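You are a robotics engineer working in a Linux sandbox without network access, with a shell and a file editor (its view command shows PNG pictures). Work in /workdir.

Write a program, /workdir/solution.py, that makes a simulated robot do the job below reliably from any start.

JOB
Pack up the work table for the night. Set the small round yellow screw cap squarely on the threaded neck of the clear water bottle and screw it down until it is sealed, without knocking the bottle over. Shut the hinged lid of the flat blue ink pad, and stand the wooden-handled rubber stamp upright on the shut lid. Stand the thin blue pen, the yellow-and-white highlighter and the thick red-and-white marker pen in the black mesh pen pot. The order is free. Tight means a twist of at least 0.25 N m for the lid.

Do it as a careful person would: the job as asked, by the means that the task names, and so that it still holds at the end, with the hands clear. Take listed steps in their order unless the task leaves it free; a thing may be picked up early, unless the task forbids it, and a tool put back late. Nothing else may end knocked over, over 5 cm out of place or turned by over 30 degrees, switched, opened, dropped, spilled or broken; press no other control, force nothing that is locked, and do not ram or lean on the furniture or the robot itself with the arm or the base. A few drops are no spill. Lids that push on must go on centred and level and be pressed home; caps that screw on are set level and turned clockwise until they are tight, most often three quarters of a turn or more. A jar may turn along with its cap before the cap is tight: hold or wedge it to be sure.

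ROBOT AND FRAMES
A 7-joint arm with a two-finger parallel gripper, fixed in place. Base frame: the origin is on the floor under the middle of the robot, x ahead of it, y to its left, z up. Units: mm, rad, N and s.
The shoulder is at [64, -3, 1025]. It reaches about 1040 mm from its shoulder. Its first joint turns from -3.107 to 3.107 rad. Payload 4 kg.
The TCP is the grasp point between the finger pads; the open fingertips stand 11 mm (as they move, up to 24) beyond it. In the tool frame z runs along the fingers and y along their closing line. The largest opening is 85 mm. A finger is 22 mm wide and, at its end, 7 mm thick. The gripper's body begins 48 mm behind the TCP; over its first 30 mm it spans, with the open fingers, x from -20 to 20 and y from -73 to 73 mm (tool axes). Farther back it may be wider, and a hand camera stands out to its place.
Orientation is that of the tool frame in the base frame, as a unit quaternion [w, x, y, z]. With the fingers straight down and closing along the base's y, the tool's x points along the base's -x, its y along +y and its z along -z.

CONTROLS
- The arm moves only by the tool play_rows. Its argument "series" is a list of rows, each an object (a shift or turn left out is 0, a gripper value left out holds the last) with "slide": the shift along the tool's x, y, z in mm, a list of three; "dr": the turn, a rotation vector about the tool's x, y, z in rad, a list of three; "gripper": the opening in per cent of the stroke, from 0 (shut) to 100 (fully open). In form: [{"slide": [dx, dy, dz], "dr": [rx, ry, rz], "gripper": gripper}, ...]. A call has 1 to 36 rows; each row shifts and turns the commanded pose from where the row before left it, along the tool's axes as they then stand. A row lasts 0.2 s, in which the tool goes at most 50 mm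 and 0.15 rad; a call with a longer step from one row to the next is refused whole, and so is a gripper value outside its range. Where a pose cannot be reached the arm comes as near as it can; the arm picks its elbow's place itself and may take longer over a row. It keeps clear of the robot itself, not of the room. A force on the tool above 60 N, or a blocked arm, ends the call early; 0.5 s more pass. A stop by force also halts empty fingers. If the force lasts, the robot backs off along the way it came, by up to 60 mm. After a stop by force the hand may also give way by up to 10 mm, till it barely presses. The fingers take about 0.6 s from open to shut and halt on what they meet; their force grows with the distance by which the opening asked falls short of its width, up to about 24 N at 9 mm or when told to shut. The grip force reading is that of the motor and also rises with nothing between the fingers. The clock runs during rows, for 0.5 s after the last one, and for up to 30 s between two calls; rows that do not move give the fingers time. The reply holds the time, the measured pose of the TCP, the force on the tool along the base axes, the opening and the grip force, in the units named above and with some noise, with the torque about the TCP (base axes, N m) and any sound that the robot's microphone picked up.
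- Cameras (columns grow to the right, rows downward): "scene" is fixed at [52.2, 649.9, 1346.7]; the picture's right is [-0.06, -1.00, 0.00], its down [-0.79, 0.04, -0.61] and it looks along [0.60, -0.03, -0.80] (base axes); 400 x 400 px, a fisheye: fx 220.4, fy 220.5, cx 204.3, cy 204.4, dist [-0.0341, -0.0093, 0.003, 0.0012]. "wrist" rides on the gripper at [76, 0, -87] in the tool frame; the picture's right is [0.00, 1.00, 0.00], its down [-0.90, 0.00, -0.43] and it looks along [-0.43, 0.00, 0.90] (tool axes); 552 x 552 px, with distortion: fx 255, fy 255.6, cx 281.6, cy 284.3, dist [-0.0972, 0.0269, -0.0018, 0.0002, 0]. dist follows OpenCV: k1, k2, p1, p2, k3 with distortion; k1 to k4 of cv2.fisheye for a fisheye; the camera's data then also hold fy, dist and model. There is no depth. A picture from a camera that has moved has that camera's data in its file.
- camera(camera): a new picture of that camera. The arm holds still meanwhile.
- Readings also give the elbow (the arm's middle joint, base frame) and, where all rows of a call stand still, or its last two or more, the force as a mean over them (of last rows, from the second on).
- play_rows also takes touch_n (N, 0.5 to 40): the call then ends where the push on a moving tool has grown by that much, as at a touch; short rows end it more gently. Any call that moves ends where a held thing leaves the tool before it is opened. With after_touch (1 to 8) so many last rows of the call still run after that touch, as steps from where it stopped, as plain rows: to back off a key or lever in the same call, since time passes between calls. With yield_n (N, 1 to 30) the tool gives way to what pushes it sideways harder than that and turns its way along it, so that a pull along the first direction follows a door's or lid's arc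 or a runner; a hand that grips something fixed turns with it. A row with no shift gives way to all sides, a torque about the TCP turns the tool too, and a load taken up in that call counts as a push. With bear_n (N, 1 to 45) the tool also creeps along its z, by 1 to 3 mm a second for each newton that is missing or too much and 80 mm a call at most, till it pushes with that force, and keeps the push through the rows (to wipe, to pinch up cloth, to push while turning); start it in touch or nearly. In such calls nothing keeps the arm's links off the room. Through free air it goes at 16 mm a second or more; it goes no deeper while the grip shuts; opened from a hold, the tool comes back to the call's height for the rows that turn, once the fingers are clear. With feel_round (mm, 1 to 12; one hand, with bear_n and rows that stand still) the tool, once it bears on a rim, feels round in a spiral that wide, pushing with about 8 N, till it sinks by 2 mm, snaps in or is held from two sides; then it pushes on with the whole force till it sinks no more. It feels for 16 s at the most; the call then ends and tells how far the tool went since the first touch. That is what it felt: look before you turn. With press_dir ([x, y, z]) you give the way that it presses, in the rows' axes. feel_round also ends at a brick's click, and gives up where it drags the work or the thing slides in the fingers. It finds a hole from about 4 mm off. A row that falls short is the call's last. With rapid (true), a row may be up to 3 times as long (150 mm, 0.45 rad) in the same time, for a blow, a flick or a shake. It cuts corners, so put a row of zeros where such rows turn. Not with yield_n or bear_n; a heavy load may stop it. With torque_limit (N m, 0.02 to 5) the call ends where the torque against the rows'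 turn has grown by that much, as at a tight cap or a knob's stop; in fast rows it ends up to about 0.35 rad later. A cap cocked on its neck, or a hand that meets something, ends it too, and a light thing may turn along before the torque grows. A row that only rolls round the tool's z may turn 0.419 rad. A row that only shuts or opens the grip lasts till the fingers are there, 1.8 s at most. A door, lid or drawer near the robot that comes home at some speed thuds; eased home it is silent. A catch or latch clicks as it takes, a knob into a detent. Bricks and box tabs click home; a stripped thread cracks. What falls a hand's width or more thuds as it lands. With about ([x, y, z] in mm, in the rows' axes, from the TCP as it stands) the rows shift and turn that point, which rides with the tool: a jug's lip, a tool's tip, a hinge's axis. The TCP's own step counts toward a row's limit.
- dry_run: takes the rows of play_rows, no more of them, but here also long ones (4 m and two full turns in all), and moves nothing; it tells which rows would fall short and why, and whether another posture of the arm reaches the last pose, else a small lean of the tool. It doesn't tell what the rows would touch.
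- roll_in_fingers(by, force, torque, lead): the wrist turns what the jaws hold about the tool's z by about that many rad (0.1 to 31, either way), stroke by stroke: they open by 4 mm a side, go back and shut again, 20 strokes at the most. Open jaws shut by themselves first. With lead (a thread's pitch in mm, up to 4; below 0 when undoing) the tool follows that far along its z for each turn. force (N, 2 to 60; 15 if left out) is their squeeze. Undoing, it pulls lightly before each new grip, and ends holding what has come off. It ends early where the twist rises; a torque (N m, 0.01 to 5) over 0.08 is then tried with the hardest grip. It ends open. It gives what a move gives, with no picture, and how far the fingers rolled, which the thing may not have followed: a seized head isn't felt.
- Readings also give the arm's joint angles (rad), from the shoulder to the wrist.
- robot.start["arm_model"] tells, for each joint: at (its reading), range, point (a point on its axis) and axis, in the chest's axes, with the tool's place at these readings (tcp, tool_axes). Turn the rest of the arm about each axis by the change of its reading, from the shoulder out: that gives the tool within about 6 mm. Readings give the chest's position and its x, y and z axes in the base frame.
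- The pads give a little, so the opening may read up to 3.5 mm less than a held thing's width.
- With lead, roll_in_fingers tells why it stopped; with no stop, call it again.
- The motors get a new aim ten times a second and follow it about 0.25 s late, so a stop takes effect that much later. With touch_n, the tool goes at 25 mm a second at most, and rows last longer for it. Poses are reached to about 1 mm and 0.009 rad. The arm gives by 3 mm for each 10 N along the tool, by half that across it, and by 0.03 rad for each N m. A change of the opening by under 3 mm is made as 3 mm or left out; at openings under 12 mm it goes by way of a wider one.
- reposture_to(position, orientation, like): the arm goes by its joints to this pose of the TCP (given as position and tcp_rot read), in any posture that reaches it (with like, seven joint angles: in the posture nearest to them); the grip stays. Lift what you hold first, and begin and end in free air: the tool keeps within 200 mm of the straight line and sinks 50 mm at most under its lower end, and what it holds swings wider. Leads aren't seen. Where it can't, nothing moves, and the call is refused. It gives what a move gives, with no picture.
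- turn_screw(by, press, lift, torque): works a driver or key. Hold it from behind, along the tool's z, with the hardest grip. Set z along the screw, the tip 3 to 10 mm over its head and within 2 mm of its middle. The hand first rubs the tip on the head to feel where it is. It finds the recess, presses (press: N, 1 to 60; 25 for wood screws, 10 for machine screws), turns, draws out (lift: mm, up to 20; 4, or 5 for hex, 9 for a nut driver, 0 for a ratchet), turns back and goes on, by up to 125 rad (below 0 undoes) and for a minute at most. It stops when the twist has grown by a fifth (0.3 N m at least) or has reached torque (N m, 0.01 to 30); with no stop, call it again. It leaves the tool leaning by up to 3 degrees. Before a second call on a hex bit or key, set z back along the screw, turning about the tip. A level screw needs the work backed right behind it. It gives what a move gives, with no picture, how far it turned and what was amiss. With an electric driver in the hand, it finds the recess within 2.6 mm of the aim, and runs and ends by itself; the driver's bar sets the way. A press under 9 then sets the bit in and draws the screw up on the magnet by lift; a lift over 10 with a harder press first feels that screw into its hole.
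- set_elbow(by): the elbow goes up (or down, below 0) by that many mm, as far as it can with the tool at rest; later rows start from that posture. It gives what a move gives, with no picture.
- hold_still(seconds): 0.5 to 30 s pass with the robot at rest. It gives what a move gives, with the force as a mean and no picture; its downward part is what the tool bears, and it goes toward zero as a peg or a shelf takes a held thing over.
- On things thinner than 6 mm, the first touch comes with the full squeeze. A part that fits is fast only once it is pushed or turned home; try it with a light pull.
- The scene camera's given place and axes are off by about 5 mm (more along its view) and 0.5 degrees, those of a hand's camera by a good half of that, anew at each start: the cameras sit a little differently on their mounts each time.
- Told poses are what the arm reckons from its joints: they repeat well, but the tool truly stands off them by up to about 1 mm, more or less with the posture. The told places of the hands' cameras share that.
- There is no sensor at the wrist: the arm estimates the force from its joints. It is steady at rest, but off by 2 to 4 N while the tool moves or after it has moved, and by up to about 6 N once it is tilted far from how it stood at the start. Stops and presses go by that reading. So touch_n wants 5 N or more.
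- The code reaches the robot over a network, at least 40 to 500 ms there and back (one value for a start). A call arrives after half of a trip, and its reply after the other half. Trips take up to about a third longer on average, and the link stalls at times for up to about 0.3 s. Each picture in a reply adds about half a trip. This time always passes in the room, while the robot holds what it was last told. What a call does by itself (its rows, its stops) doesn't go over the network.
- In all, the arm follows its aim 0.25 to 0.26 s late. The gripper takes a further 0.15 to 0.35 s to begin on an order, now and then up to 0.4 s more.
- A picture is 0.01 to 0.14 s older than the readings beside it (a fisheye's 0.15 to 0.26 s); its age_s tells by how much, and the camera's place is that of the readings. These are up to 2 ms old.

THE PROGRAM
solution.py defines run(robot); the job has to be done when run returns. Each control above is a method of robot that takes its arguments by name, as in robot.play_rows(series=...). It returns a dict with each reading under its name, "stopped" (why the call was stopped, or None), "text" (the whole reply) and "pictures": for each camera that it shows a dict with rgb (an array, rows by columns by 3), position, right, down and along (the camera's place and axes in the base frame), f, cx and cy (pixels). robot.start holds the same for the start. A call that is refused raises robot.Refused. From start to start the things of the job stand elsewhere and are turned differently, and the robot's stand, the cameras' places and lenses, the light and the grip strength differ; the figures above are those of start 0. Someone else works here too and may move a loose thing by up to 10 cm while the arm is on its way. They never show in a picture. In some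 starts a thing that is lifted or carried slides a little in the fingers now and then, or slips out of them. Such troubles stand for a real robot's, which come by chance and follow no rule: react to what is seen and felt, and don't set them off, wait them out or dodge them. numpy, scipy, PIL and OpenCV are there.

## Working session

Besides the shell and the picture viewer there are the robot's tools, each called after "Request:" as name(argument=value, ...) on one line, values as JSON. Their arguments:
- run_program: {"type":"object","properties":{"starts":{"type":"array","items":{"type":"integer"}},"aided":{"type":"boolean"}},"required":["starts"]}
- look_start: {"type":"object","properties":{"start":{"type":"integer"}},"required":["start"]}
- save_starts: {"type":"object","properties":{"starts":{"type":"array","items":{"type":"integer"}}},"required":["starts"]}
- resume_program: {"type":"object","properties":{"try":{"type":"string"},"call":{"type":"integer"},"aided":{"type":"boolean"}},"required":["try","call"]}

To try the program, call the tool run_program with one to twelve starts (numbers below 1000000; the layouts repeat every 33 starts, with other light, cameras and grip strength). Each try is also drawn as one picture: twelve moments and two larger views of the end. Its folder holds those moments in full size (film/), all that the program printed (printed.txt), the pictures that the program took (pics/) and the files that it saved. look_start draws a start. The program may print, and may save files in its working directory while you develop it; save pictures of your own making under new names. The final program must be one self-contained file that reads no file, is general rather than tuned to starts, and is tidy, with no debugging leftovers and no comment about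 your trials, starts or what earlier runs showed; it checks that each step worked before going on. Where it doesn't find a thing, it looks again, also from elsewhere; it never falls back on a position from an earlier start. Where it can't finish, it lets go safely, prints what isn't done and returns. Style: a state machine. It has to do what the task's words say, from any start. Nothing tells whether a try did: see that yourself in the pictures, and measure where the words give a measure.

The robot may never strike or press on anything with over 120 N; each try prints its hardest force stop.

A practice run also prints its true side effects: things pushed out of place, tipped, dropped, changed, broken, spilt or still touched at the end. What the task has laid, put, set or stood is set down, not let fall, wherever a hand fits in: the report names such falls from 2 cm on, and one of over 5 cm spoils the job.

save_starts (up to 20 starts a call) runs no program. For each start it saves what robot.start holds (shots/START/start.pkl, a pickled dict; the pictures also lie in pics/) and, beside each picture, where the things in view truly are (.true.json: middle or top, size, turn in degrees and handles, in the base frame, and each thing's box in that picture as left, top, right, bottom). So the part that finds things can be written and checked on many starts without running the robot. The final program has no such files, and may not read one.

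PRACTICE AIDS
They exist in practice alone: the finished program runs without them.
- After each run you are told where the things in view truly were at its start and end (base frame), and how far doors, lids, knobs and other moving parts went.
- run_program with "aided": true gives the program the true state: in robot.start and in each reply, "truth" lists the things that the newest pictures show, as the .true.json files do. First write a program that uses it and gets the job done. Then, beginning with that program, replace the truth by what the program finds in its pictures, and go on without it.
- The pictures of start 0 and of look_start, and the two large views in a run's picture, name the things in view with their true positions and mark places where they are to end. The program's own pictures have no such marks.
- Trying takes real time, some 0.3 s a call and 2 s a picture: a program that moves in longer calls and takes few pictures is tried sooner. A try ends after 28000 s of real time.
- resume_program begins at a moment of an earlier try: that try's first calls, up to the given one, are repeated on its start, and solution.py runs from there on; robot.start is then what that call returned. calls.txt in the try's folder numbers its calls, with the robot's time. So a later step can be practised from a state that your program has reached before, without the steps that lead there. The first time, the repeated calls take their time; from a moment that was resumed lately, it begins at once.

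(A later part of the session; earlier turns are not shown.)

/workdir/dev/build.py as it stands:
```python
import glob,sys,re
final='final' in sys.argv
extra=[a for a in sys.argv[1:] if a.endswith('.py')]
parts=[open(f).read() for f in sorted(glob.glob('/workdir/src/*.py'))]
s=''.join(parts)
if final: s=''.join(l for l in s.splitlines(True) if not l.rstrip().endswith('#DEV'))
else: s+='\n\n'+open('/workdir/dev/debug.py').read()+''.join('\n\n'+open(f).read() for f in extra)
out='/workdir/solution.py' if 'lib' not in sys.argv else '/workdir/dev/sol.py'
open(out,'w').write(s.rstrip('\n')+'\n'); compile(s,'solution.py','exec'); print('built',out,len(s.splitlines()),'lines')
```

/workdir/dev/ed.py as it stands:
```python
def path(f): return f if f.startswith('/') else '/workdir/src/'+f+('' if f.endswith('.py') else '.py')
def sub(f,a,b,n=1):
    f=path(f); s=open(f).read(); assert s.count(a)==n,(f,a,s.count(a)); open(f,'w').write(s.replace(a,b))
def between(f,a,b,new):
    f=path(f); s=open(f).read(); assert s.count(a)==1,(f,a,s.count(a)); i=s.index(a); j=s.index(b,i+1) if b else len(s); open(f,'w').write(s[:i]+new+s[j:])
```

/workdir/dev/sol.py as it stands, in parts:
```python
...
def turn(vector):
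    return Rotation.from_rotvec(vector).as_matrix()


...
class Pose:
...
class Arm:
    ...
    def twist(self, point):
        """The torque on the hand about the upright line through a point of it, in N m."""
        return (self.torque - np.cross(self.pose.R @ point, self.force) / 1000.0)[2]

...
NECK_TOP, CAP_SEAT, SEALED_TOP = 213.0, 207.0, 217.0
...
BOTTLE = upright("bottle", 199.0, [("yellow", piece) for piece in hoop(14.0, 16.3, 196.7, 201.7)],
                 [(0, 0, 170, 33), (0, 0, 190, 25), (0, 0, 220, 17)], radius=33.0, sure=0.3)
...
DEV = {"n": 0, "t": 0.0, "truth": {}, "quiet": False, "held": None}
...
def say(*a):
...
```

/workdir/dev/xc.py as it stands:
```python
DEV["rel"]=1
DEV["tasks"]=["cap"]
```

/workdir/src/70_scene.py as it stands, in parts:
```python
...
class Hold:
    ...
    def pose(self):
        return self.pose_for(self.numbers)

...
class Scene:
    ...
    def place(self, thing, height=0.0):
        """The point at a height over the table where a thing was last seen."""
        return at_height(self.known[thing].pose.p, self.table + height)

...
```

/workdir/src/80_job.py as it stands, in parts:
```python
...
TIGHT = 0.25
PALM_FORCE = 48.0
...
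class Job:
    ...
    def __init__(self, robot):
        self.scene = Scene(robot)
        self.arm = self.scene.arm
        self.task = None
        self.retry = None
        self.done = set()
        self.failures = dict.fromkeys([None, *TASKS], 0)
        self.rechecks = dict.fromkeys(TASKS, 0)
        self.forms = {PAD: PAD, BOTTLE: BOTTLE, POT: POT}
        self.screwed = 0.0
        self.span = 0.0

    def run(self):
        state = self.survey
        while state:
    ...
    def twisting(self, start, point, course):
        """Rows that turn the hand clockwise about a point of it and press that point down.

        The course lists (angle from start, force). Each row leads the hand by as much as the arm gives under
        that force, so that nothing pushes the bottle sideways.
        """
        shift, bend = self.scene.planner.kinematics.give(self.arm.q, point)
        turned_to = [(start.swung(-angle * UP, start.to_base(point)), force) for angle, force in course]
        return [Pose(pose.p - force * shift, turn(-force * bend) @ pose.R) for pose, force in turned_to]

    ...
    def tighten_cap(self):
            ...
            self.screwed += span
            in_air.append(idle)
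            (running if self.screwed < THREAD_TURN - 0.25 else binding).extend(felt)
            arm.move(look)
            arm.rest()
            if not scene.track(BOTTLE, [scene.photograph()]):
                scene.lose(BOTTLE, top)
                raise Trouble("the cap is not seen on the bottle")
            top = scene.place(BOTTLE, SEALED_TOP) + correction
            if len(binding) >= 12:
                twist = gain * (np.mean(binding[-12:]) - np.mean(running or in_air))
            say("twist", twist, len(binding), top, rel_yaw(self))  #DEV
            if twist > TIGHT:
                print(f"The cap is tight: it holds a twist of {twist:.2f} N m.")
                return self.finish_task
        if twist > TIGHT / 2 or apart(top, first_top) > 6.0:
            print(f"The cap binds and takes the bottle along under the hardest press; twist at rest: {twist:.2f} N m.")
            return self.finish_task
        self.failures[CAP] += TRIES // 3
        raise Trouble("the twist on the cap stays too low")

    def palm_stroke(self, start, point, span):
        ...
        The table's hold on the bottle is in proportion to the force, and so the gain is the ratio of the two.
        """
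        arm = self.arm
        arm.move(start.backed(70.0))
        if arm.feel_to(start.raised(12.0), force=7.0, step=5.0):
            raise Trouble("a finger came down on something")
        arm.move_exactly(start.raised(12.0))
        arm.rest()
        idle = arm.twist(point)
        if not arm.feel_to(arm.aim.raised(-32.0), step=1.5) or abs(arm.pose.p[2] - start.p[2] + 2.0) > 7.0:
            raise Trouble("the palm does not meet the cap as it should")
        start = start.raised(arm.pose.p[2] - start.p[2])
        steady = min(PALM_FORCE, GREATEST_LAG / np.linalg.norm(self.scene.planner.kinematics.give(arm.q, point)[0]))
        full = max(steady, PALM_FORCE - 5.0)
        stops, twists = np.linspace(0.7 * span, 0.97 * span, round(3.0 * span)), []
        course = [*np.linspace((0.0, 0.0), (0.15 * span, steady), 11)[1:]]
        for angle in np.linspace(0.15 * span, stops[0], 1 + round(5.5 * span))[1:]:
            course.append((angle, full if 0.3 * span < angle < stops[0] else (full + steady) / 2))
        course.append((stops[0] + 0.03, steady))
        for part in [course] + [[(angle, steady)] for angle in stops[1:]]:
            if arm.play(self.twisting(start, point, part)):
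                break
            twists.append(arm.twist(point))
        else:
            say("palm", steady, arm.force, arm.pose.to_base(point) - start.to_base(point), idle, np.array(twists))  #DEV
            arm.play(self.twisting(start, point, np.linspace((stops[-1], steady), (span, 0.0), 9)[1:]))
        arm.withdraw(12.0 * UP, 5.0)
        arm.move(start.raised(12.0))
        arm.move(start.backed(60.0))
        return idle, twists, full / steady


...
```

Request:
run_program(starts=[300,301,302,303,304,305,306,307,308,309,310,311])

```text
start 300: the program ran to its end; ended at 538 s after 301 calls; force stops 0; side effects: none; picture: runs/062_start300/film.png
truly, at the start (base frame, mm): water bottle middle [592.0, 36.0, 886.0], turned 111.0 degrees; ink pad lid middle [505.0, 182.0, 822.0], turned to 110.0 degrees (shut 0.0, open 180.0); rubber stamp middle [678.0, 232.0, 817.0], turned 46.0 degrees; ink pad middle [456.0, 203.0, 786.0], turned -113.0 degrees; pen middle [444.0, 29.0, 785.0], turned -95.0 degrees; pen pot middle [744.0, 86.0, 829.0], turned 54.0 degrees; highlighter middle [590.0, -97.0, 788.0], turned 0.0 degrees; marker pen middle [491.0, -151.0, 789.0], turned 0.0 degrees
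truly, at the end (base frame, mm): water bottle middle [588.0, 35.0, 886.0], turned -60.0 degrees; ink pad lid middle [456.0, 203.0, 794.0], turned to -0.0 degrees (shut 0.0, open 180.0); rubber stamp middle [455.0, 204.0, 833.0], turned 66.0 degrees; ink pad middle [456.0, 203.0, 786.0], turned -113.0 degrees; pen middle [743.0, 95.0, 843.0], turned -140.0 degrees; pen pot middle [744.0, 86.0, 829.0], turned 54.0 degrees; highlighter middle [753.0, 71.0, 851.0], turned 102.0 degrees; marker pen middle [761.0, 88.0, 843.0], turned 44.0 degrees; lid middle [588.0, 35.0, 990.0], turned -42.0 degrees; marker pen cap middle [773.0, 74.0, 892.0], turned 44.0 degrees; highlighter cap middle [753.0, 71.0, 804.0], turned 102.0 degrees; poetry book cover middle [780.0, 416.0, 811.0], turned to -0.0 degrees (shut 0.0, open 180.0); book middle [780.0, 412.0, 795.0], turned -90.0 degrees; middle table drawer middle [598.0, -25.0, 657.0], slid to 0.0 (shut 0.0, open 330.0); sponge middle [975.0, 235.0, 796.0]; pencil middle [965.0, 60.0, 784.0], turned -81.0 degrees
truly, parts that move: ink pad lid turns from 0 (shut) to 180 (open) degrees: 110 at the start, -0 to 110 on the way, -0 at the end; poetry book cover turns from 0 (shut) to 180 (open) degrees: -0 at the start, -0 to -0 on the way, -0 at the end; middle table drawer slides from 0 (shut) to 330 (open) mm: 0 at the start, 0 to 0 on the way, 0 at the end; left table drawer slides from 0 (shut) to 330 (open) mm: 0 at the start, 0 to 0 on the way, 0 at the end; kitchen scale tare button slides from 0 (shut) to 2 (open) mm: -0 at the start, -0 to -0 on the way, -0 at the end; desk fan vanes turns from 0 (shut) to 180 (open) degrees: -0 at the start, -0 to -0 on the way, -0 at the end; spray bottle trigger turns from 0 (shut)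 to 20 (open) degrees: -0 at the start, -0 to -0 on the way, -0 at the end
Trouble with standing the marker pen in the pot: it slipped out of the fingers.
The cap is tight: it holds a twist of 0.37 N m.

start 301: the program ran to its end; ended at 522 s after 261 calls; force stops 0; side effects: none; picture: runs/062_start301/film.png
truly, at the start (base frame, mm): water bottle middle [576.0, 181.0, 886.0], turned -98.0 degrees; ink pad lid middle [359.0, 460.0, 822.0], turned to 110.0 degrees (shut 0.0, open 180.0); rubber stamp middle [693.0, 265.0, 817.0], turned -14.0 degrees; ink pad middle [355.0, 407.0, 786.0], turned -4.0 degrees; pen middle [395.0, 101.0, 785.0], turned -166.0 degrees; pen pot middle [721.0, 97.0, 829.0], turned -49.0 degrees; highlighter middle [491.0, 3.0, 788.0], turned 0.0 degrees; marker pen middle [391.0, -51.0, 789.0], turned 0.0 degrees; lid middle [460.0, 300.0, 786.0], turned -90.0 degrees; highlighter cap middle [491.0, 50.0, 788.0], turned 0.0 degrees; marker pen cap middle [392.0, 1.0, 789.0], turned 0.0 degrees
truly, at the end (base frame, mm): water bottle middle [573.0, 179.0, 886.0], turned 90.0 degrees; ink pad lid middle [355.0, 407.0, 794.0], turned to -0.0 degrees (shut 0.0, open 180.0); rubber stamp middle [354.0, 408.0, 833.0], turned 85.0 degrees; pen middle [723.0, 80.0, 844.0], turned 18.0 degrees; pen pot middle [725.0, 95.0, 829.0], turned -47.0 degrees; highlighter middle [727.0, 107.0, 848.0], turned 97.0 degrees; marker pen middle [737.0, 84.0, 854.0], turned 93.0 degrees; highlighter cap middle [710.0, 94.0, 806.0], turned 97.0 degrees; kitchen scale middle [680.0, -70.0, 789.0], turned -90.0 degrees; kitchen scale tare button middle [594.0, -125.0, 799.0], slid to -0.0 (shut 0.0, open 2.0); spray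 bottle trigger middle [867.0, 34.0, 1005.0], turned to -0.0 degrees (shut 0.0, open 20.0); spray bottle middle [880.0, 0.0, 915.0], turned -70.0 degrees; pencil middle [865.0, 160.0, 784.0], turned -81.0 degrees; index card middle [605.0, -250.0, 780.0], turned -85.0 degrees; index card middle [705.0, -245.0, 780.0], turned -93.0 degrees; desk fan speed dial middle [995.0, 200.0, 827.0], turned to 0.0 degrees (shut 0.0, open 120.0)
truly, parts that move: ink pad lid turns from 0 (shut) to 180 (open) degrees: 110 at the start, 0 to 110 on the way, -0 at the end; spray bottle trigger turns from 0 (shut) to 20 (open) degrees: -0 at the start, -0 to -0 on the way, -0 at the end; poetry book cover turns from 0 (shut) to 180 (open) degrees: -0 at the start, -0 to -0 on the way, -0 at the end; desk fan vanes turns from 0 (shut) to 180 (open) degrees: -0 at the start, -0 to -0 on the way, -0 at the end; kitchen scale tare button slides from 0 (shut) to 2 (open) mm: -0 at the start, -0 to -0 on the way, -0 at the end; history book cover turns from 0 (shut) to 180 (open) degrees: -0 at the start, -0 to -0 on the way, -0 at the end; desk fan speed dial turns from 0 (shut) to 120 (open) degrees: 0 at the start, 0 to 0 on the way, 0 at the end
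The cap is tight: it holds a twist of 0.27 N m.

start 302: the program ran to its end; ended at 614 s after 302 calls; force stops 0; side effects: none; picture: runs/062_start302/film.png
truly, at the start (base frame, mm): water bottle middle [562.0, 220.0, 886.0], turned 162.0 degrees; ink pad lid middle [312.0, 444.0, 822.0], turned to 110.0 degrees (shut 0.0, open 180.0); rubber stamp middle [496.0, 520.0, 817.0], turned 13.0 degrees; ink pad middle [364.0, 432.0, 786.0], turned 77.0 degrees; pen middle [363.0, 211.0, 785.0], turned 77.0 degrees; pen pot middle [711.0, 316.0, 829.0], turned -37.0 degrees; highlighter middle [491.0, 3.0, 788.0], turned 0.0 degrees; marker pen middle [391.0, -51.0, 789.0], turned 0.0 degrees; marker pen cap middle [392.0, 1.0, 789.0], turned 0.0 degrees; highlighter cap middle [491.0, 50.0, 788.0], turned 0.0 degrees; kitchen scale tare button middle [594.0, -125.0, 799.0], slid to -0.0 (shut 0.0, open 2.0)
truly, at the end (base frame, mm): water bottle middle [564.0, 219.0, 886.0], turned -7.0 degrees; ink pad lid middle [365.0, 432.0, 794.0], turned to -0.0 degrees (shut 0.0, open 180.0); rubber stamp middle [364.0, 432.0, 833.0], turned 73.0 degrees; pen middle [701.0, 332.0, 850.0], turned 87.0 degrees; pen pot middle [711.0, 316.0, 829.0], turned -37.0 degrees; highlighter middle [723.0, 302.0, 838.0], turned 57.0 degrees; marker pen middle [715.0, 334.0, 843.0], turned 58.0 degrees; marker pen cap middle [715.0, 334.0, 896.0], turned 58.0 degrees; highlighter cap middle [723.0, 302.0, 885.0], turned 57.0 degrees; poetry book cover middle [680.0, 516.0, 811.0], turned to -0.0 degrees (shut 0.0, open 180.0); book middle [680.0, 512.0, 795.0], turned -90.0 degrees; book label middle [832.0, 500.0, 780.0], turned -90.0 degrees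; sponge middle [875.0, 335.0, 796.0]; paste tub lid middle [915.0, 470.0, 826.0], turned -90.0 degrees; paste tub middle [915.0, 470.0, 804.0], turned -90.0 degrees; pencil middle [865.0, 160.0, 784.0], turned -81.0 degrees
truly, parts that move: ink pad lid turns from 0 (shut) to 180 (open) degrees: 110 at the start, -0 to 110 on the way, -0 at the end; kitchen scale tare button slides from 0 (shut) to 2 (open) mm: -0 at the start, -0 to -0 on the way, -0 at the end; spray bottle trigger turns from 0 (shut) to 20 (open) degrees: -0 at the start, -0 to -0 on the way, -0 at the end; poetry book cover turns from 0 (shut) to 180 (open) degrees: -0 at the start, -0 to -0 on the way, -0 at the end; desk fan vanes turns from 0 (shut) to 180 (open) degrees: -0 at the start, -0 to -0 on the way, -0 at the end; desk fan speed dial turns from 0 (shut) to 120 (open) degrees: 0 at the start, 0 to 0 on the way, 0 at the end; middle table drawer slides from 0 (shut) to 330 (open) mm: 0 at the start, 0 to 0 on the way, 0 at the end; left table drawer slides from 0 (shut) to 330 (open) mm: 0 at the start, 0 to 0 on the way, 0 at the end
Trouble with standing the thin pen in the pot: it slipped out of the fingers.
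Trouble with standing the thin pen in the pot: the thin pen has moved.
The cap is tight: it holds a twist of 0.39 N m.

start 303: the program ran to its end; ended at 572 s after 297 calls; force stops 0; side effects: none; picture: runs/062_start303/film.png
truly, at the start (base frame, mm): water bottle middle [461.0, 219.0, 886.0], turned 136.0 degrees; ink pad lid middle [403.0, 391.0, 822.0], turned to 110.0 degrees (shut 0.0, open 180.0); rubber stamp middle [747.0, 250.0, 817.0], turned 160.0 degrees; ink pad middle [457.0, 394.0, 786.0], turned 93.0 degrees; pen middle [518.0, 84.0, 785.0], turned 63.0 degrees; pen pot middle [764.0, 37.0, 829.0], turned -175.0 degrees; highlighter middle [590.0, -47.0, 788.0], turned 0.0 degrees; marker pen middle [491.0, -101.0, 789.0], turned 0.0 degrees; marker pen cap middle [492.0, -49.0, 789.0], turned 0.0 degrees; highlighter cap middle [591.0, 0.0, 788.0], turned 0.0 degrees; lid middle [560.0, 250.0, 786.0], turned -90.0 degrees
truly, at the end (base frame, mm): water bottle middle [464.0, 222.0, 886.0], turned 102.0 degrees; ink pad lid middle [459.0, 395.0, 794.0], turned to -0.0 degrees (shut 0.0, open 180.0); rubber stamp middle [459.0, 396.0, 833.0], turned -59.0 degrees; pen middle [770.0, 36.0, 842.0], turned 175.0 degrees; pen pot middle [764.0, 37.0, 829.0], turned -175.0 degrees; highlighter middle [769.0, 18.0, 838.0], turned 38.0 degrees; marker pen middle [773.0, 50.0, 843.0], turned 37.0 degrees; marker pen cap middle [773.0, 50.0, 896.0], turned 37.0 degrees; highlighter cap middle [769.0, 18.0, 885.0], turned 38.0 degrees; lid middle [464.0, 222.0, 990.0], turned 93.0 degrees; kitchen scale middle [780.0, -120.0, 789.0], turned -90.0 degrees; spray bottle trigger middle [967.0, -16.0, 1005.0], turned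 to -0.0 degrees (shut 0.0, open 20.0); kitchen scale tare button middle [694.0, -175.0, 799.0], slid to -0.0 (shut 0.0, open 2.0); middle table drawer middle [598.0, 25.0, 657.0], slid to 0.0 (shut 0.0, open 330.0); pencil middle [965.0, 110.0, 784.0], turned -81.0 degrees; spray bottle middle [980.0, -50.0, 915.0], turned -70.0 degrees
truly, parts that move: ink pad lid turns from 0 (shut) to 180 (open) degrees: 110 at the start, -0 to 110 on the way, -0 at the end; left table drawer slides from 0 (shut) to 330 (open) mm: 0 at the start, 0 to 0 on the way, 0 at the end; poetry book cover turns from 0 (shut) to 180 (open) degrees: -0 at the start, -0 to -0 on the way, -0 at the end; middle table drawer slides from 0 (shut) to 330 (open) mm: 0 at the start, 0 to 0 on the way, 0 at the end; kitchen scale tare button slides from 0 (shut) to 2 (open) mm: -0 at the start, -0 to -0 on the way, -0 at the end; spray bottle trigger turns from 0 (shut) to 20 (open) degrees: -0 at the start, -0 to -0 on the way, -0 at the end; desk fan vanes turns from 0 (shut) to 180 (open) degrees: -0 at the start, -0 to -0 on the way, -0 at the end
The cap binds and takes the bottle along under the hardest press; twist at rest: 0.24 N m.

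start 304: the program ran to its end; ended at 608 s after 268 calls; force stops 0; side effects: none; picture: runs/062_start304/film.png
truly, at the start (base frame, mm): water bottle middle [584.0, 95.0, 886.0], turned 90.0 degrees; ink pad lid middle [636.0, 223.0, 822.0], turned to 110.0 degrees (shut 0.0, open 180.0); rubber stamp middle [528.0, 349.0, 817.0], turned 105.0 degrees; ink pad middle [582.0, 221.0, 786.0], turned -87.0 degrees; pen middle [388.0, 180.0, 785.0], turned -109.0 degrees; pen pot middle [727.0, 54.0, 829.0], turned 164.0 degrees; highlighter middle [490.0, -97.0, 788.0], turned 0.0 degrees; marker pen middle [391.0, -151.0, 789.0], turned 0.0 degrees; marker pen cap middle [392.0, -99.0, 789.0], turned 0.0 degrees; highlighter cap middle [491.0, -50.0, 788.0], turned 0.0 degrees
truly, at the end (base frame, mm): water bottle middle [585.0, 98.0, 886.0], turned -80.0 degrees; ink pad lid middle [583.0, 221.0, 794.0], turned to -0.0 degrees (shut 0.0, open 180.0); rubber stamp middle [584.0, 223.0, 833.0], turned 165.0 degrees; ink pad middle [583.0, 221.0, 786.0], turned -87.0 degrees; pen middle [717.0, 39.0, 844.0], turned -47.0 degrees; pen pot middle [723.0, 55.0, 829.0], turned 163.0 degrees; highlighter middle [733.0, 42.0, 851.0], turned 81.0 degrees; marker pen middle [726.0, 75.0, 843.0], turned 53.0 degrees; marker pen cap middle [726.0, 75.0, 896.0], turned 53.0 degrees; lid middle [585.0, 98.0, 990.0], turned -161.0 degrees; highlighter cap middle [733.0, 41.0, 804.0], turned 81.0 degrees; kitchen scale middle [680.0, -170.0, 789.0], turned -90.0 degrees; spray bottle middle [880.0, -100.0, 915.0], turned -70.0 degrees; pencil middle [865.0, 60.0, 784.0], turned -81.0 degrees; index card middle [705.0, -345.0, 780.0], turned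 -93.0 degrees; index card middle [605.0, -350.0, 780.0], turned -85.0 degrees
truly, parts that move: ink pad lid turns from 0 (shut) to 180 (open) degrees: 110 at the start, -0 to 110 on the way, -0 at the end; poetry book cover turns from 0 (shut) to 180 (open) degrees: -0 at the start, -0 to -0 on the way, -0 at the end; spray bottle trigger turns from 0 (shut) to 20 (open) degrees: -0 at the start, -0 to -0 on the way, -0 at the end; kitchen scale tare button slides from 0 (shut) to 2 (open) mm: -0 at the start, -0 to -0 on the way, -0 at the end; desk fan vanes turns from 0 (shut) to 180 (open) degrees: -0 at the start, -0 to -0 on the way, -0 at the end; desk fan speed dial turns from 0 (shut) to 120 (open) degrees: 0 at the start, 0 to 0 on the way, 0 at the end; history book cover turns from 0 (shut) to 180 (open) degrees: -0 at the start, -0 to -0 on the way, -0 at the end
The cap is tight: it holds a twist of 0.37 N m.

start 305: the program ran to its end; ended at 617 s after 366 calls; force stops 0; side effects: none; picture: runs/062_start305/film.png
truly, at the start (base frame, mm): water bottle middle [611.0, -13.0, 886.0], turned 116.0 degrees; ink pad lid middle [486.0, 357.0, 822.0], turned to 110.0 degrees (shut 0.0, open 180.0); rubber stamp middle [812.0, 74.0, 817.0], turned -73.0 degrees; ink pad middle [539.0, 349.0, 786.0], turned 81.0 degrees; pen middle [445.0, 82.0, 785.0], turned -114.0 degrees; pen pot middle [655.0, 154.0, 829.0], turned -37.0 degrees; highlighter middle [540.0, -97.0, 788.0], turned 0.0 degrees; marker pen middle [441.0, -151.0, 789.0], turned 0.0 degrees
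truly, at the end (base frame, mm): water bottle middle [602.0, -8.0, 886.0], turned 80.0 degrees; ink pad lid middle [541.0, 350.0, 794.0], turned to -0.0 degrees (shut 0.0, open 180.0); rubber stamp middle [541.0, 350.0, 833.0], turned -16.0 degrees; ink pad middle [541.0, 350.0, 786.0], turned 81.0 degrees; pen middle [629.0, 160.0, 851.0], turned 106.0 degrees; pen pot middle [651.0, 150.0, 829.0], turned -34.0 degrees; highlighter middle [640.0, 167.0, 851.0], turned 4.0 degrees; marker pen middle [666.0, 140.0, 843.0], turned -61.0 degrees; marker pen cap middle [666.0, 140.0, 896.0], turned -61.0 degrees; highlighter cap middle [640.0, 166.0, 804.0], turned 4.0 degrees; lid middle [602.0, -8.0, 990.0], turned -27.0 degrees; poetry book cover middle [730.0, 416.0, 811.0], turned to -0.0 degrees (shut 0.0, open 180.0); book middle [730.0, 412.0, 795.0], turned -90.0 degrees; sponge middle [925.0, 235.0, 796.0]; book label middle [882.0, 400.0, 780.0], turned -90.0 degrees; left table drawer middle [548.0, 495.0, 657.0], slid to 0.0 (shut 0.0, open 330.0)
truly, parts that move: ink pad lid turns from 0 (shut) to 180 (open) degrees: 110 at the start, -0 to 110 on the way, -0 at the end; poetry book cover turns from 0 (shut) to 180 (open) degrees: -0 at the start, -0 to -0 on the way, -0 at the end; spray bottle trigger turns from 0 (shut) to 20 (open) degrees: -0 at the start, -0 to -0 on the way, -0 at the end; left table drawer slides from 0 (shut) to 330 (open) mm: 0 at the start, 0 to 0 on the way, 0 at the end; middle table drawer slides from 0 (shut) to 330 (open) mm: 0 at the start, 0 to 0 on the way, 0 at the end; desk fan vanes turns from 0 (shut) to 180 (open) degrees: -0 at the start, -0 to -0 on the way, -0 at the end; desk fan speed dial turns from 0 (shut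) to 120 (open) degrees: 0 at the start, 0 to 0 on the way, 0 at the end; kitchen scale tare button slides from 0 (shut) to 2 (open) mm: -0 at the start, -0 to -0 on the way, -0 at the end
Trouble with standing the thin pen in the pot: it slipped out of the fingers.
Trouble with standing the thin pen in the pot: the thin pen has moved.
Trouble with standing the thin pen in the pot: it slipped out of the fingers.
The cap is tight: it holds a twist of 0.26 N m.

start 306: the program ran to its end; ended at 503 s after 259 calls; force stops 0; side effects: none; picture: runs/062_start306/film.png
truly, at the start (base frame, mm): water bottle middle [400.0, 33.0, 886.0], turned -43.0 degrees; ink pad lid middle [492.0, 519.0, 822.0], turned to 110.0 degrees (shut 0.0, open 180.0); rubber stamp middle [842.0, 92.0, 817.0], turned 125.0 degrees; ink pad middle [466.0, 566.0, 786.0], turned -151.0 degrees; pen middle [455.0, 221.0, 785.0], turned 97.0 degrees; pen pot middle [611.0, 142.0, 829.0], turned -23.0 degrees; highlighter middle [540.0, -47.0, 788.0], turned 0.0 degrees; marker pen middle [441.0, -101.0, 789.0], turned 0.0 degrees
truly, at the end (base frame, mm): water bottle middle [402.0, 33.0, 886.0], turned 148.0 degrees; ink pad lid middle [467.0, 568.0, 794.0], turned to -0.0 degrees (shut 0.0, open 180.0); rubber stamp middle [467.0, 567.0, 833.0], turned -156.0 degrees; ink pad middle [467.0, 568.0, 786.0], turned -151.0 degrees; pen middle [617.0, 140.0, 843.0], turned 113.0 degrees; pen pot middle [611.0, 142.0, 829.0], turned -23.0 degrees; highlighter middle [589.0, 152.0, 852.0], turned -37.0 degrees; marker pen middle [594.0, 136.0, 856.0], turned -9.0 degrees; lid middle [402.0, 33.0, 990.0], turned 160.0 degrees; marker pen cap middle [615.0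, 133.0, 808.0], turned -9.0 degrees; highlighter cap middle [592.0, 145.0, 805.0], turned -37.0 degrees; kitchen scale middle [730.0, -120.0, 789.0], turned -90.0 degrees; middle table drawer middle [548.0, 25.0, 657.0], slid to 0.0 (shut 0.0, open 330.0); spray bottle middle [930.0, -50.0, 915.0], turned -70.0 degrees; pencil middle [915.0, 110.0, 784.0], turned -81.0 degrees; index card middle [655.0, -300.0, 780.0], turned -85.0 degrees
truly, parts that move: ink pad lid turns from 0 (shut) to 180 (open) degrees: 110 at the start, 0 to 110 on the way, -0 at the end; poetry book cover turns from 0 (shut) to 180 (open) degrees: -0 at the start, -0 to -0 on the way, -0 at the end; spray bottle trigger turns from 0 (shut) to 20 (open) degrees: -0 at the start, -0 to -0 on the way, -0 at the end; desk fan vanes turns from 0 (shut) to 180 (open) degrees: -0 at the start, -0 to -0 on the way, -0 at the end; desk fan speed dial turns from 0 (shut) to 120 (open) degrees: 0 at the start, 0 to 0 on the way, 0 at the end; middle table drawer slides from 0 (shut) to 330 (open) mm: 0 at the start, 0 to 0 on the way, 0 at the end; history book cover turns from 0 (shut) to 180 (open) degrees: -0 at the start, -0 to -0 on the way, -0 at the end; kitchen scale tare button slides from 0 (shut) to 2 (open) mm: -0 at the start, -0 to -0 on the way, -0 at the end
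The cap is tight: it holds a twist of 0.31 N m.

start 307: the program ran to its end; ended at 462 s after 259 calls; force stops 0; side effects: none; picture: runs/062_start307/film.png
truly, at the start (base frame, mm): water bottle middle [624.0, 139.0, 886.0], turned -79.0 degrees; ink pad lid middle [467.0, 335.0, 822.0], turned to 110.0 degrees (shut 0.0, open 180.0); rubber stamp middle [462.0, 130.0, 817.0], turned 1.0 degrees; ink pad middle [514.0, 361.0, 786.0], turned 118.0 degrees; pen middle [396.0, 32.0, 785.0], turned 64.0 degrees; pen pot middle [767.0, 83.0, 829.0], turned -156.0 degrees; highlighter middle [540.0, -97.0, 788.0], turned 0.0 degrees; marker pen middle [441.0, -151.0, 789.0], turned 0.0 degrees; marker pen cap middle [442.0, -99.0, 789.0], turned 0.0 degrees; highlighter cap middle [541.0, -50.0, 788.0], turned 0.0 degrees
truly, at the end (base frame, mm): water bottle middle [619.0, 139.0, 886.0], turned 111.0 degrees; ink pad lid middle [516.0, 362.0, 794.0], turned to -0.0 degrees (shut 0.0, open 180.0); rubber stamp middle [516.0, 365.0, 833.0], turned 60.0 degrees; ink pad middle [516.0, 362.0, 786.0], turned 118.0 degrees; pen middle [757.0, 61.0, 850.0], turned -75.0 degrees; pen pot middle [765.0, 83.0, 829.0], turned -157.0 degrees; highlighter middle [769.0, 67.0, 851.0], turned 82.0 degrees; marker pen middle [774.0, 99.0, 843.0], turned 36.0 degrees; lid middle [619.0, 139.0, 990.0], turned 179.0 degrees; marker pen cap middle [774.0, 99.0, 896.0], turned 36.0 degrees; highlighter cap middle [769.0, 67.0, 804.0], turned 82.0 degrees; kitchen scale middle [730.0, -170.0, 789.0], turned -90.0 degrees; spray bottle middle [930.0, -100.0, 915.0], turned -70.0 degrees; pencil middle [915.0, 60.0, 784.0], turned -81.0 degrees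; middle table drawer middle [548.0, -25.0, 657.0], slid to 0.0 (shut 0.0, open 330.0); sponge middle [925.0, 235.0, 796.0]
truly, parts that move: ink pad lid turns from 0 (shut) to 180 (open) degrees: 110 at the start, 0 to 110 on the way, -0 at the end; poetry book cover turns from 0 (shut) to 180 (open) degrees: -0 at the start, -0 to -0 on the way, -0 at the end; spray bottle trigger turns from 0 (shut) to 20 (open) degrees: -0 at the start, -0 to -0 on the way, -0 at the end; middle table drawer slides from 0 (shut) to 330 (open) mm: 0 at the start, 0 to 0 on the way, 0 at the end; kitchen scale tare button slides from 0 (shut) to 2 (open) mm: -0 at the start, -0 to -0 on the way, -0 at the end; desk fan vanes turns from 0 (shut) to 180 (open) degrees: -0 at the start, -0 to -0 on the way, -0 at the end; desk fan speed dial turns from 0 (shut) to 120 (open) degrees: 0 at the start, 0 to 0 on the way, 0 at the end
The cap is tight: it holds a twist of 0.36 N m.

start 308: the program ran to its end; ended at 468 s after 277 calls; force stops 0; side effects: none; picture: runs/062_start308/film.png
truly, at the start (base frame, mm): water bottle middle [369.0, 214.0, 886.0], turned -175.0 degrees; ink pad lid middle [404.0, 588.0, 822.0], turned to 110.0 degrees (shut 0.0, open 180.0); rubber stamp middle [584.0, 118.0, 817.0], turned 40.0 degrees; ink pad middle [391.0, 536.0, 786.0], turned -13.0 degrees; pen middle [398.0, 11.0, 785.0], turned 84.0 degrees; pen pot middle [707.0, 164.0, 829.0], turned 141.0 degrees; highlighter middle [490.0, -97.0, 788.0], turned 0.0 degrees; marker pen middle [391.0, -151.0, 789.0], turned 0.0 degrees; lid middle [460.0, 200.0, 786.0], turned -90.0 degrees
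truly, at the end (base frame, mm): water bottle middle [370.0, 213.0, 886.0], turned 14.0 degrees; ink pad lid middle [392.0, 537.0, 794.0], turned to -0.0 degrees (shut 0.0, open 180.0); rubber stamp middle [392.0, 537.0, 833.0], turned 161.0 degrees; pen middle [704.0, 156.0, 843.0], turned 128.0 degrees; pen pot middle [707.0, 164.0, 829.0], turned 141.0 degrees; highlighter middle [723.0, 161.0, 837.0], turned 31.0 degrees; marker pen middle [716.0, 179.0, 844.0], turned 37.0 degrees; marker pen cap middle [715.0, 180.0, 896.0], turned 37.0 degrees; highlighter cap middle [734.0, 175.0, 881.0], turned 31.0 degrees; lid middle [370.0, 213.0, 990.0], turned -102.0 degrees; spray bottle trigger middle [867.0, -66.0, 1005.0], turned to -0.0 degrees (shut 0.0, open 20.0); pencil middle [865.0, 60.0, 784.0], turned -81.0 degrees; kitchen scale middle [680.0, -170.0, 789.0], turned -90.0 degrees; spray bottle middle [880.0, -100.0, 915.0], turned -70.0 degrees; sponge middle [875.0, 235.0, 796.0]; middle table drawer middle [498.0, -25.0, 657.0], slid to 0.0 (shut 0.0, open 330.0)
truly, parts that move: ink pad lid turns from 0 (shut) to 180 (open) degrees: 110 at the start, -0 to 110 on the way, -0 at the end; poetry book cover turns from 0 (shut) to 180 (open) degrees: -0 at the start, -0 to -0 on the way, -0 at the end; spray bottle trigger turns from 0 (shut) to 20 (open) degrees: -0 at the start, -0 to -0 on the way, -0 at the end; left table drawer slides from 0 (shut) to 330 (open) mm: 0 at the start, 0 to 0 on the way, 0 at the end; middle table drawer slides from 0 (shut) to 330 (open) mm: 0 at the start, 0 to 0 on the way, 0 at the end; kitchen scale tare button slides from 0 (shut) to 2 (open) mm: -0 at the start, -0 to -0 on the way, -0 at the end; desk fan vanes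 turns from 0 (shut) to 180 (open) degrees: -0 at the start, -0 to -0 on the way, -0 at the end
Trouble with standing the thin pen in the pot: the thin pen has moved.
The cap is tight: it holds a twist of 0.29 N m.

start 309: the program ran to its end; ended at 732 s after 408 calls; force stops 0; side effects: none; picture: runs/062_start309/film.png
truly, at the start (base frame, mm): water bottle middle [784.0, 201.0, 886.0], turned -150.0 degrees; ink pad lid middle [469.0, 429.0, 822.0], turned to 110.0 degrees (shut 0.0, open 180.0); rubber stamp middle [650.0, 206.0, 817.0], turned 128.0 degrees; ink pad middle [520.0, 444.0, 786.0], turned 106.0 degrees; pen middle [474.0, 6.0, 785.0], turned 110.0 degrees; pen pot middle [714.0, 88.0, 829.0], turned 19.0 degrees; highlighter middle [590.0, -97.0, 788.0], turned 0.0 degrees; marker pen middle [491.0, -151.0, 789.0], turned 0.0 degrees; marker pen cap middle [492.0, -99.0, 789.0], turned 0.0 degrees; lid middle [560.0, 200.0, 786.0], turned -90.0 degrees; highlighter cap middle [591.0, -50.0, 788.0], turned 0.0 degrees
truly, at the end (base frame, mm): water bottle middle [768.0, 206.0, 886.0], turned -115.0 degrees; ink pad lid middle [521.0, 445.0, 794.0], turned to -0.0 degrees (shut 0.0, open 180.0); rubber stamp middle [523.0, 446.0, 833.0], turned -92.0 degrees; ink pad middle [521.0, 445.0, 786.0], turned 106.0 degrees; pen middle [707.0, 86.0, 843.0], turned -88.0 degrees; pen pot middle [714.0, 92.0, 829.0], turned 14.0 degrees; highlighter middle [729.0, 91.0, 849.0], turned 93.0 degrees; marker pen middle [726.0, 108.0, 843.0], turned 32.0 degrees; marker pen cap middle [726.0, 108.0, 896.0], turned 32.0 degrees; lid middle [768.0, 206.0, 990.0], turned -163.0 degrees; highlighter cap middle [711.0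, 87.0, 806.0], turned 93.0 degrees; poetry book cover middle [780.0, 416.0, 811.0], turned to -0.0 degrees (shut 0.0, open 180.0); book middle [780.0, 412.0, 795.0], turned -90.0 degrees; middle table drawer middle [598.0, -25.0, 657.0], slid to 0.0 (shut 0.0, open 330.0); sponge middle [975.0, 235.0, 796.0]; pencil middle [965.0, 60.0, 784.0], turned -81.0 degrees
truly, parts that move: ink pad lid turns from 0 (shut) to 180 (open) degrees: 110 at the start, -0 to 110 on the way, -0 at the end; poetry book cover turns from 0 (shut) to 180 (open) degrees: -0 at the start, -0 to -0 on the way, -0 at the end; left table drawer slides from 0 (shut) to 330 (open) mm: 0 at the start, 0 to 0 on the way, 0 at the end; middle table drawer slides from 0 (shut) to 330 (open) mm: 0 at the start, 0 to 0 on the way, 0 at the end; kitchen scale tare button slides from 0 (shut) to 2 (open) mm: -0 at the start, -0 to -0 on the way, -0 at the end; desk fan vanes turns from 0 (shut) to 180 (open) degrees: -0 at the start, -0 to -0 on the way, -0 at the end; right table drawer slides from 0 (shut) to 330 (open) mm: 0 at the start, 0 to 0 on the way, 0 at the end; spray bottle trigger turns from 0 (shut) to 20 (open) degrees: -0 at the start, -0 to -0 on the way, -0 at the end
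Trouble with standing the thin pen in the pot: the thin pen has moved.
The cap binds and takes the bottle along under the hardest press; twist at rest: 0.11 N m.

start 310: the program ran to its end; ended at 569 s after 261 calls; force stops 0; side effects: none; picture: runs/062_start310/film.png
truly, at the start (base frame, mm): water bottle middle [362.0, 40.0, 886.0], turned -81.0 degrees; ink pad lid middle [462.0, 501.0, 822.0], turned to 110.0 degrees (shut 0.0, open 180.0); rubber stamp middle [425.0, 321.0, 817.0], turned 99.0 degrees; ink pad middle [439.0, 453.0, 786.0], turned -26.0 degrees; pen middle [482.0, -159.0, 785.0], turned 148.0 degrees; pen pot middle [604.0, 106.0, 829.0], turned 54.0 degrees; highlighter middle [490.0, -47.0, 788.0], turned 0.0 degrees; marker pen middle [391.0, -101.0, 789.0], turned 0.0 degrees; marker pen cap middle [392.0, -49.0, 789.0], turned 0.0 degrees; highlighter cap middle [491.0, 0.0, 788.0], turned 0.0 degrees; lid middle [460.0, 250.0, 786.0], turned -90.0 degrees
truly, at the end (base frame, mm): water bottle middle [357.0, 40.0, 886.0], turned 110.0 degrees; ink pad lid middle [439.0, 453.0, 794.0], turned to -0.0 degrees (shut 0.0, open 180.0); rubber stamp middle [439.0, 453.0, 833.0], turned 79.0 degrees; ink pad middle [439.0, 453.0, 786.0], turned -26.0 degrees; pen middle [598.0, 113.0, 843.0], turned -112.0 degrees; pen pot middle [604.0, 106.0, 829.0], turned 54.0 degrees; highlighter middle [619.0, 108.0, 849.0], turned -11.0 degrees; marker pen middle [616.0, 90.0, 859.0], turned -17.0 degrees; lid middle [357.0, 40.0, 990.0], turned -100.0 degrees; marker pen cap middle [617.0, 95.0, 807.0], turned -17.0 degrees; highlighter cap middle [603.0, 119.0, 806.0], turned -11.0 degrees; kitchen scale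 middle [680.0, -120.0, 789.0], turned -90.0 degrees; spray bottle middle [880.0, -50.0, 915.0], turned -70.0 degrees; index card middle [605.0, -300.0, 780.0], turned -85.0 degrees; pencil middle [865.0, 110.0, 784.0], turned -81.0 degrees; index card middle [705.0, -295.0, 780.0], turned -93.0 degrees
truly, parts that move: ink pad lid turns from 0 (shut) to 180 (open) degrees: 110 at the start, -0 to 110 on the way, -0 at the end; poetry book cover turns from 0 (shut) to 180 (open) degrees: -0 at the start, -0 to -0 on the way, -0 at the end; spray bottle trigger turns from 0 (shut) to 20 (open) degrees: -0 at the start, -0 to -0 on the way, -0 at the end; desk fan vanes turns from 0 (shut) to 180 (open) degrees: -0 at the start, -0 to -0 on the way, -0 at the end; left table drawer slides from 0 (shut) to 330 (open) mm: 0 at the start, 0 to 0 on the way, 0 at the end; middle table drawer slides from 0 (shut) to 330 (open) mm: 0 at the start, 0 to 0 on the way, 0 at the end; history book cover turns from 0 (shut) to 180 (open) degrees: -0 at the start, -0 to -0 on the way, -0 at the end; kitchen scale tare button slides from 0 (shut) to 2 (open) mm: -0 at the start, -0 to -0 on the way, -0 at the end
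The cap is tight: it holds a twist of 0.36 N m.

start 311: the program ran to its end; ended at 519 s after 283 calls; force stops 0; side effects: none; picture: runs/062_start311/film.png
truly, at the start (base frame, mm): water bottle middle [336.0, 109.0, 886.0], turned 155.0 degrees; ink pad lid middle [466.0, 460.0, 822.0], turned to 110.0 degrees (shut 0.0, open 180.0); rubber stamp middle [391.0, 259.0, 817.0], turned 172.0 degrees; ink pad middle [476.0, 513.0, 786.0], turned 169.0 degrees; pen middle [328.0, -48.0, 785.0], turned 63.0 degrees; pen pot middle [718.0, 187.0, 829.0], turned 128.0 degrees; highlighter middle [491.0, -47.0, 788.0], turned 0.0 degrees; marker pen middle [391.0, -101.0, 789.0], turned 0.0 degrees; lid middle [460.0, 250.0, 786.0], turned -90.0 degrees
truly, at the end (base frame, mm): water bottle middle [337.0, 109.0, 886.0], turned -15.0 degrees; ink pad lid middle [477.0, 515.0, 794.0], turned to -0.0 degrees (shut 0.0, open 180.0); rubber stamp middle [477.0, 515.0, 833.0], turned -148.0 degrees; ink pad middle [477.0, 515.0, 786.0], turned 169.0 degrees; pen middle [729.0, 213.0, 855.0], turned -86.0 degrees; pen pot middle [718.0, 187.0, 829.0], turned 128.0 degrees; highlighter middle [700.0, 188.0, 838.0], turned -79.0 degrees; marker pen middle [732.0, 176.0, 859.0], turned -18.0 degrees; highlighter cap middle [700.0, 188.0, 885.0], turned -79.0 degrees; marker pen cap middle [732.0, 176.0, 806.0], turned -18.0 degrees; lid middle [337.0, 109.0, 990.0], turned -38.0 degrees; kitchen scale middle [680.0, -120.0, 789.0], turned -90.0 degrees; pencil middle [865.0, 110.0, 784.0], turned -81.0 degrees; spray bottle middle [880.0, -50.0, 915.0], turned -70.0 degrees; kitchen scale tare button middle [594.0, -175.0, 799.0],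 slid to -0.0 (shut 0.0, open 2.0); sponge middle [875.0, 285.0, 796.0]
truly, parts that move: ink pad lid turns from 0 (shut) to 180 (open) degrees: 110 at the start, -0 to 110 on the way, -0 at the end; poetry book cover turns from 0 (shut) to 180 (open) degrees: -0 at the start, -0 to -0 on the way, -0 at the end; desk fan vanes turns from 0 (shut) to 180 (open) degrees: -0 at the start, -0 to -0 on the way, -0 at the end; spray bottle trigger turns from 0 (shut) to 20 (open) degrees: -0 at the start, -0 to -0 on the way, -0 at the end; left table drawer slides from 0 (shut) to 330 (open) mm: 0 at the start, 0 to 0 on the way, 0 at the end; middle table drawer slides from 0 (shut) to 330 (open) mm: 0 at the start, 0 to 0 on the way, 0 at the end; right table drawer slides from 0 (shut) to 330 (open) mm: 0 at the start, 0 to 0 on the way, 0 at the end; history book cover turns from 0 (shut) to 180 (open) degrees: -0 at the start, -0 to -0 on the way, -0 at the end
Trouble with standing the highlighter in the pot: it slipped out of the fingers.
The cap is tight: it holds a twist of 0.38 N m.
```

View /workdir/runs/062_start309/film.png

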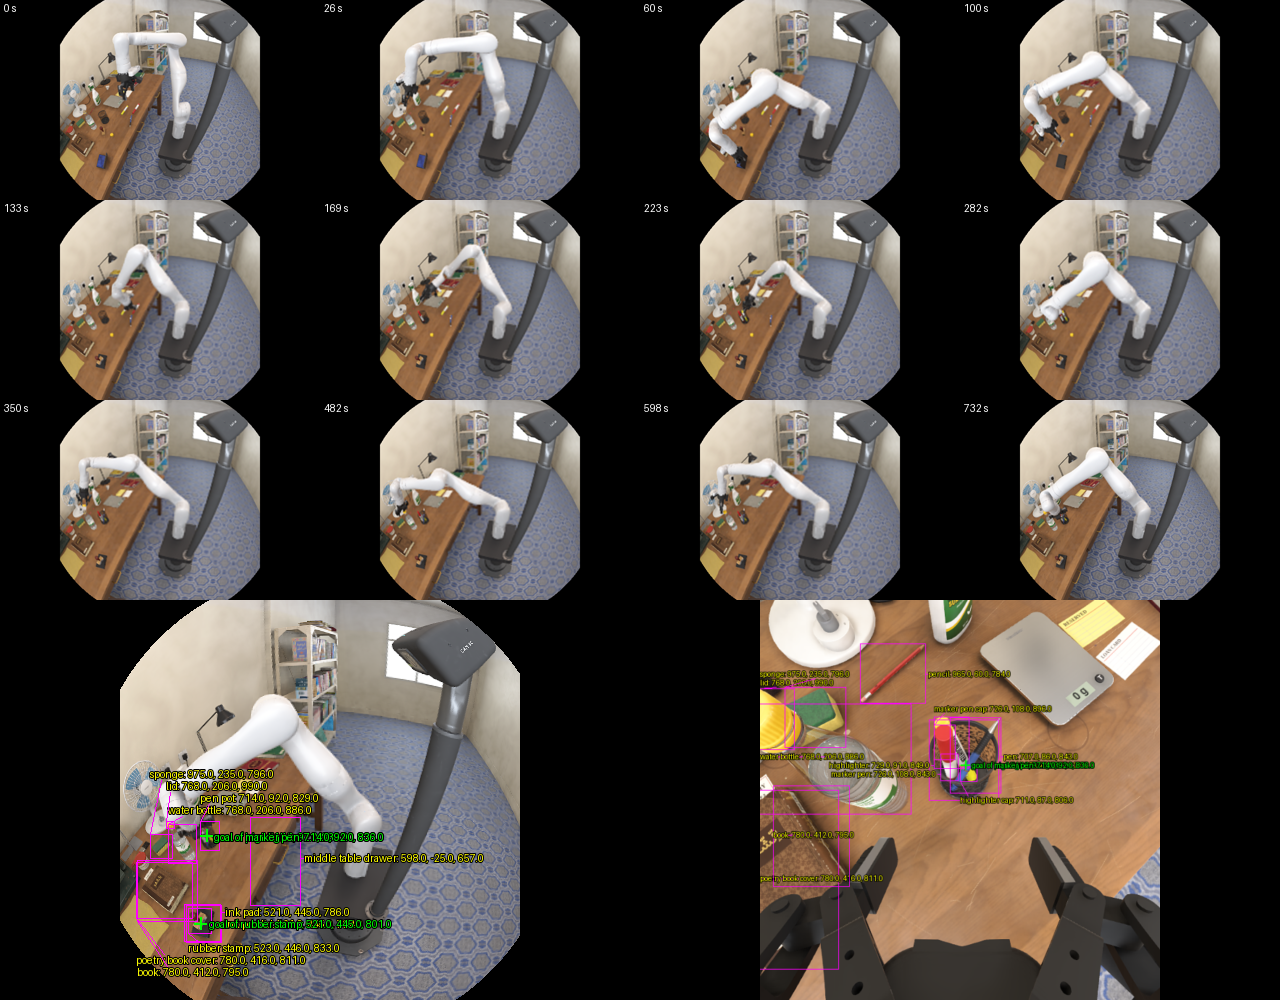

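```bash
cd /workdir && cp solution.py bak/final_062.py
cat dev/debug.py | cut -c1-220 | sed -n 1,46p
```

```text
# ---- development only
import pickle, os, sys
DEV = {"n": 0, "t": 0.0, "truth": {}, "quiet": False, "held": None}
def note(arm, reply):
    DEV["t"] = reply.get("time_s", DEV["t"])
    take_truth(reply)
    if reply.get("stopped") and "as much as was asked" not in reply["stopped"]: say("STOPPED", reply["stopped"][:90])
    for line in reply["text"].split("\n"):
        if line.lower().startswith(("sound", "heard")) or "microphone" in line: say("SOUND", line, [k for k in reply if "hear" in k or "sound" in k])
    if "out of reach" in reply["text"]: say("REACH", [l for l in reply["text"].split("\n") if "out of reach" in l])
MINE = ("lid", "water bottle", "rubber stamp", "ink pad", "pen", "pen pot", "highlighter", "marker pen")
def take_truth(reply):
    tr = reply.get("truth")
    if tr:
        DEV["fresh"] = {t["name"]: t for t in tr}
        for n, t in DEV["fresh"].items():
            o = DEV["truth"].get(n)
            if o and n in MINE and n != DEV["held"] and "centre" in t and not n.endswith(" cap") and n != "ink pad lid" and np.linalg.norm(np.subtract(o["centre"], t["centre"])) > 8: say("MOVED", n, o["centre"], "->", t[
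        DEV["truth"].update(DEV["fresh"])
def say(*a):
    if DEV["quiet"]: return
    def f(v):
        if isinstance(v, np.ndarray): return np.array2string(v.round(2 if np.abs(v).max() < 10 else 1), separator=",", suppress_small=True, max_line_width=200).replace(" ", "") if v.size else "[]"
        if isinstance(v, (float, np.floating)): return "%.2f" % v
        return str(v)
    if __name__ == "sol": print("[%.0f]" % DEV["t"], *[f(v) for v in a], flush=True)
    else:
        with open("log.txt", "a") as log: print("[%.0f]" % DEV["t"], *[f(v) for v in a], file=log)
def form_name(form):
    return [k for k, v in globals().items() if v is form and k.isupper()][0]
def keep(reply, arm, tag="", scene=None):
    import sys
    DEV["held"] = TRUE_NAME.get(scene.hold.form.name, scene.hold.form.name) if scene is not None and scene.hold else None
    take_truth(reply)
    DEV["n"] += 1
    f = sys._getframe(2); tag = tag or f.f_code.co_name
    pic = dict(list(reply["pictures"].values())[0])
    pic["png"] = cv2.imencode(".png", pic.pop("rgb"))[1]
    more = {}
    if scene is not None:
        more = {"mount": None if scene.mount is None else scene.mount.copy(), "table": scene.table,
                "known": {t.name: (form_name(s.form), s.x, s.y, s.support, s.heading, s.pitch, s.lid) for t, s in scene.known.items()},
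                "hold": scene.hold and (form_name(scene.hold.form), scene.hold.numbers, scene.hold.as_taken)}
    pickle.dump({"pic": pic, "p": arm.pose.p, "R": arm.pose.R, "q": arm.q, "width": arm.width, "t": DEV["t"], "truth": dict(DEV["truth"]),
                 "fresh": list(DEV.get("fresh", {})), "tag": tag, **more}, open("v%03d_%s.pkl" % (DEV["n"], tag.replace(" ", "_")), "wb"))
TRUE_NAME = {"cap": "lid", "bottle": "water bottle", "stamp": "rubber stamp", "thin pen": "pen"}
```

```bash
cd /workdir && python3 - <<'EOF'
import sys; sys.path.insert(0,'dev')
from ed import *
sub('80_job','''        self.span = 0.0

''','''        self.span = 0.0
        self.drift = np.zeros(3)

''')
sub('80_job','''        return [Pose(pose.p - force * shift, turn(-force * bend) @ pose.R) for pose, force in turned_to]''',
'''        return [Pose(pose.p - force * (shift + self.drift), turn(-force * bend) @ pose.R) for pose, force in turned_to]''')
sub('80_job','''            top = scene.place(BOTTLE, SEALED_TOP) + correction
            if len(binding)''','''            creep = scene.place(BOTTLE, SEALED_TOP) + correction - top
            top = top + creep
            self.drift += DEV.get("gain", 0.0) * creep / PALM_FORCE * (np.linalg.norm(creep) < 7.0)
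            say("creep", creep, self.drift * PALM_FORCE, "rise", np.mean(felt) - np.mean(running or in_air))  #DEV
            if len(binding)''')
sub('80_job','''            if twist > TIGHT:
''','''            if DEV.get("all"): continue  #DEV
            if twist > TIGHT:
''')
sub('80_job','''        idle = arm.twist(point)
''','''        idle = arm.twist(point)
        idle_force = arm.force  #DEV
''')
sub('80_job','say("palm", steady, arm.force,','say("palm", steady, idle_force, arm.force,')
EOF
printf 'DEV["rel"]=1\nDEV["tasks"]=["cap"]\nDEV["gain"]=1.0\nDEV["all"]=1\n' > dev/xc.py && python3 dev/build.py dev/xc.py
```

```text
built /workdir/solution.py 2200 lines
```

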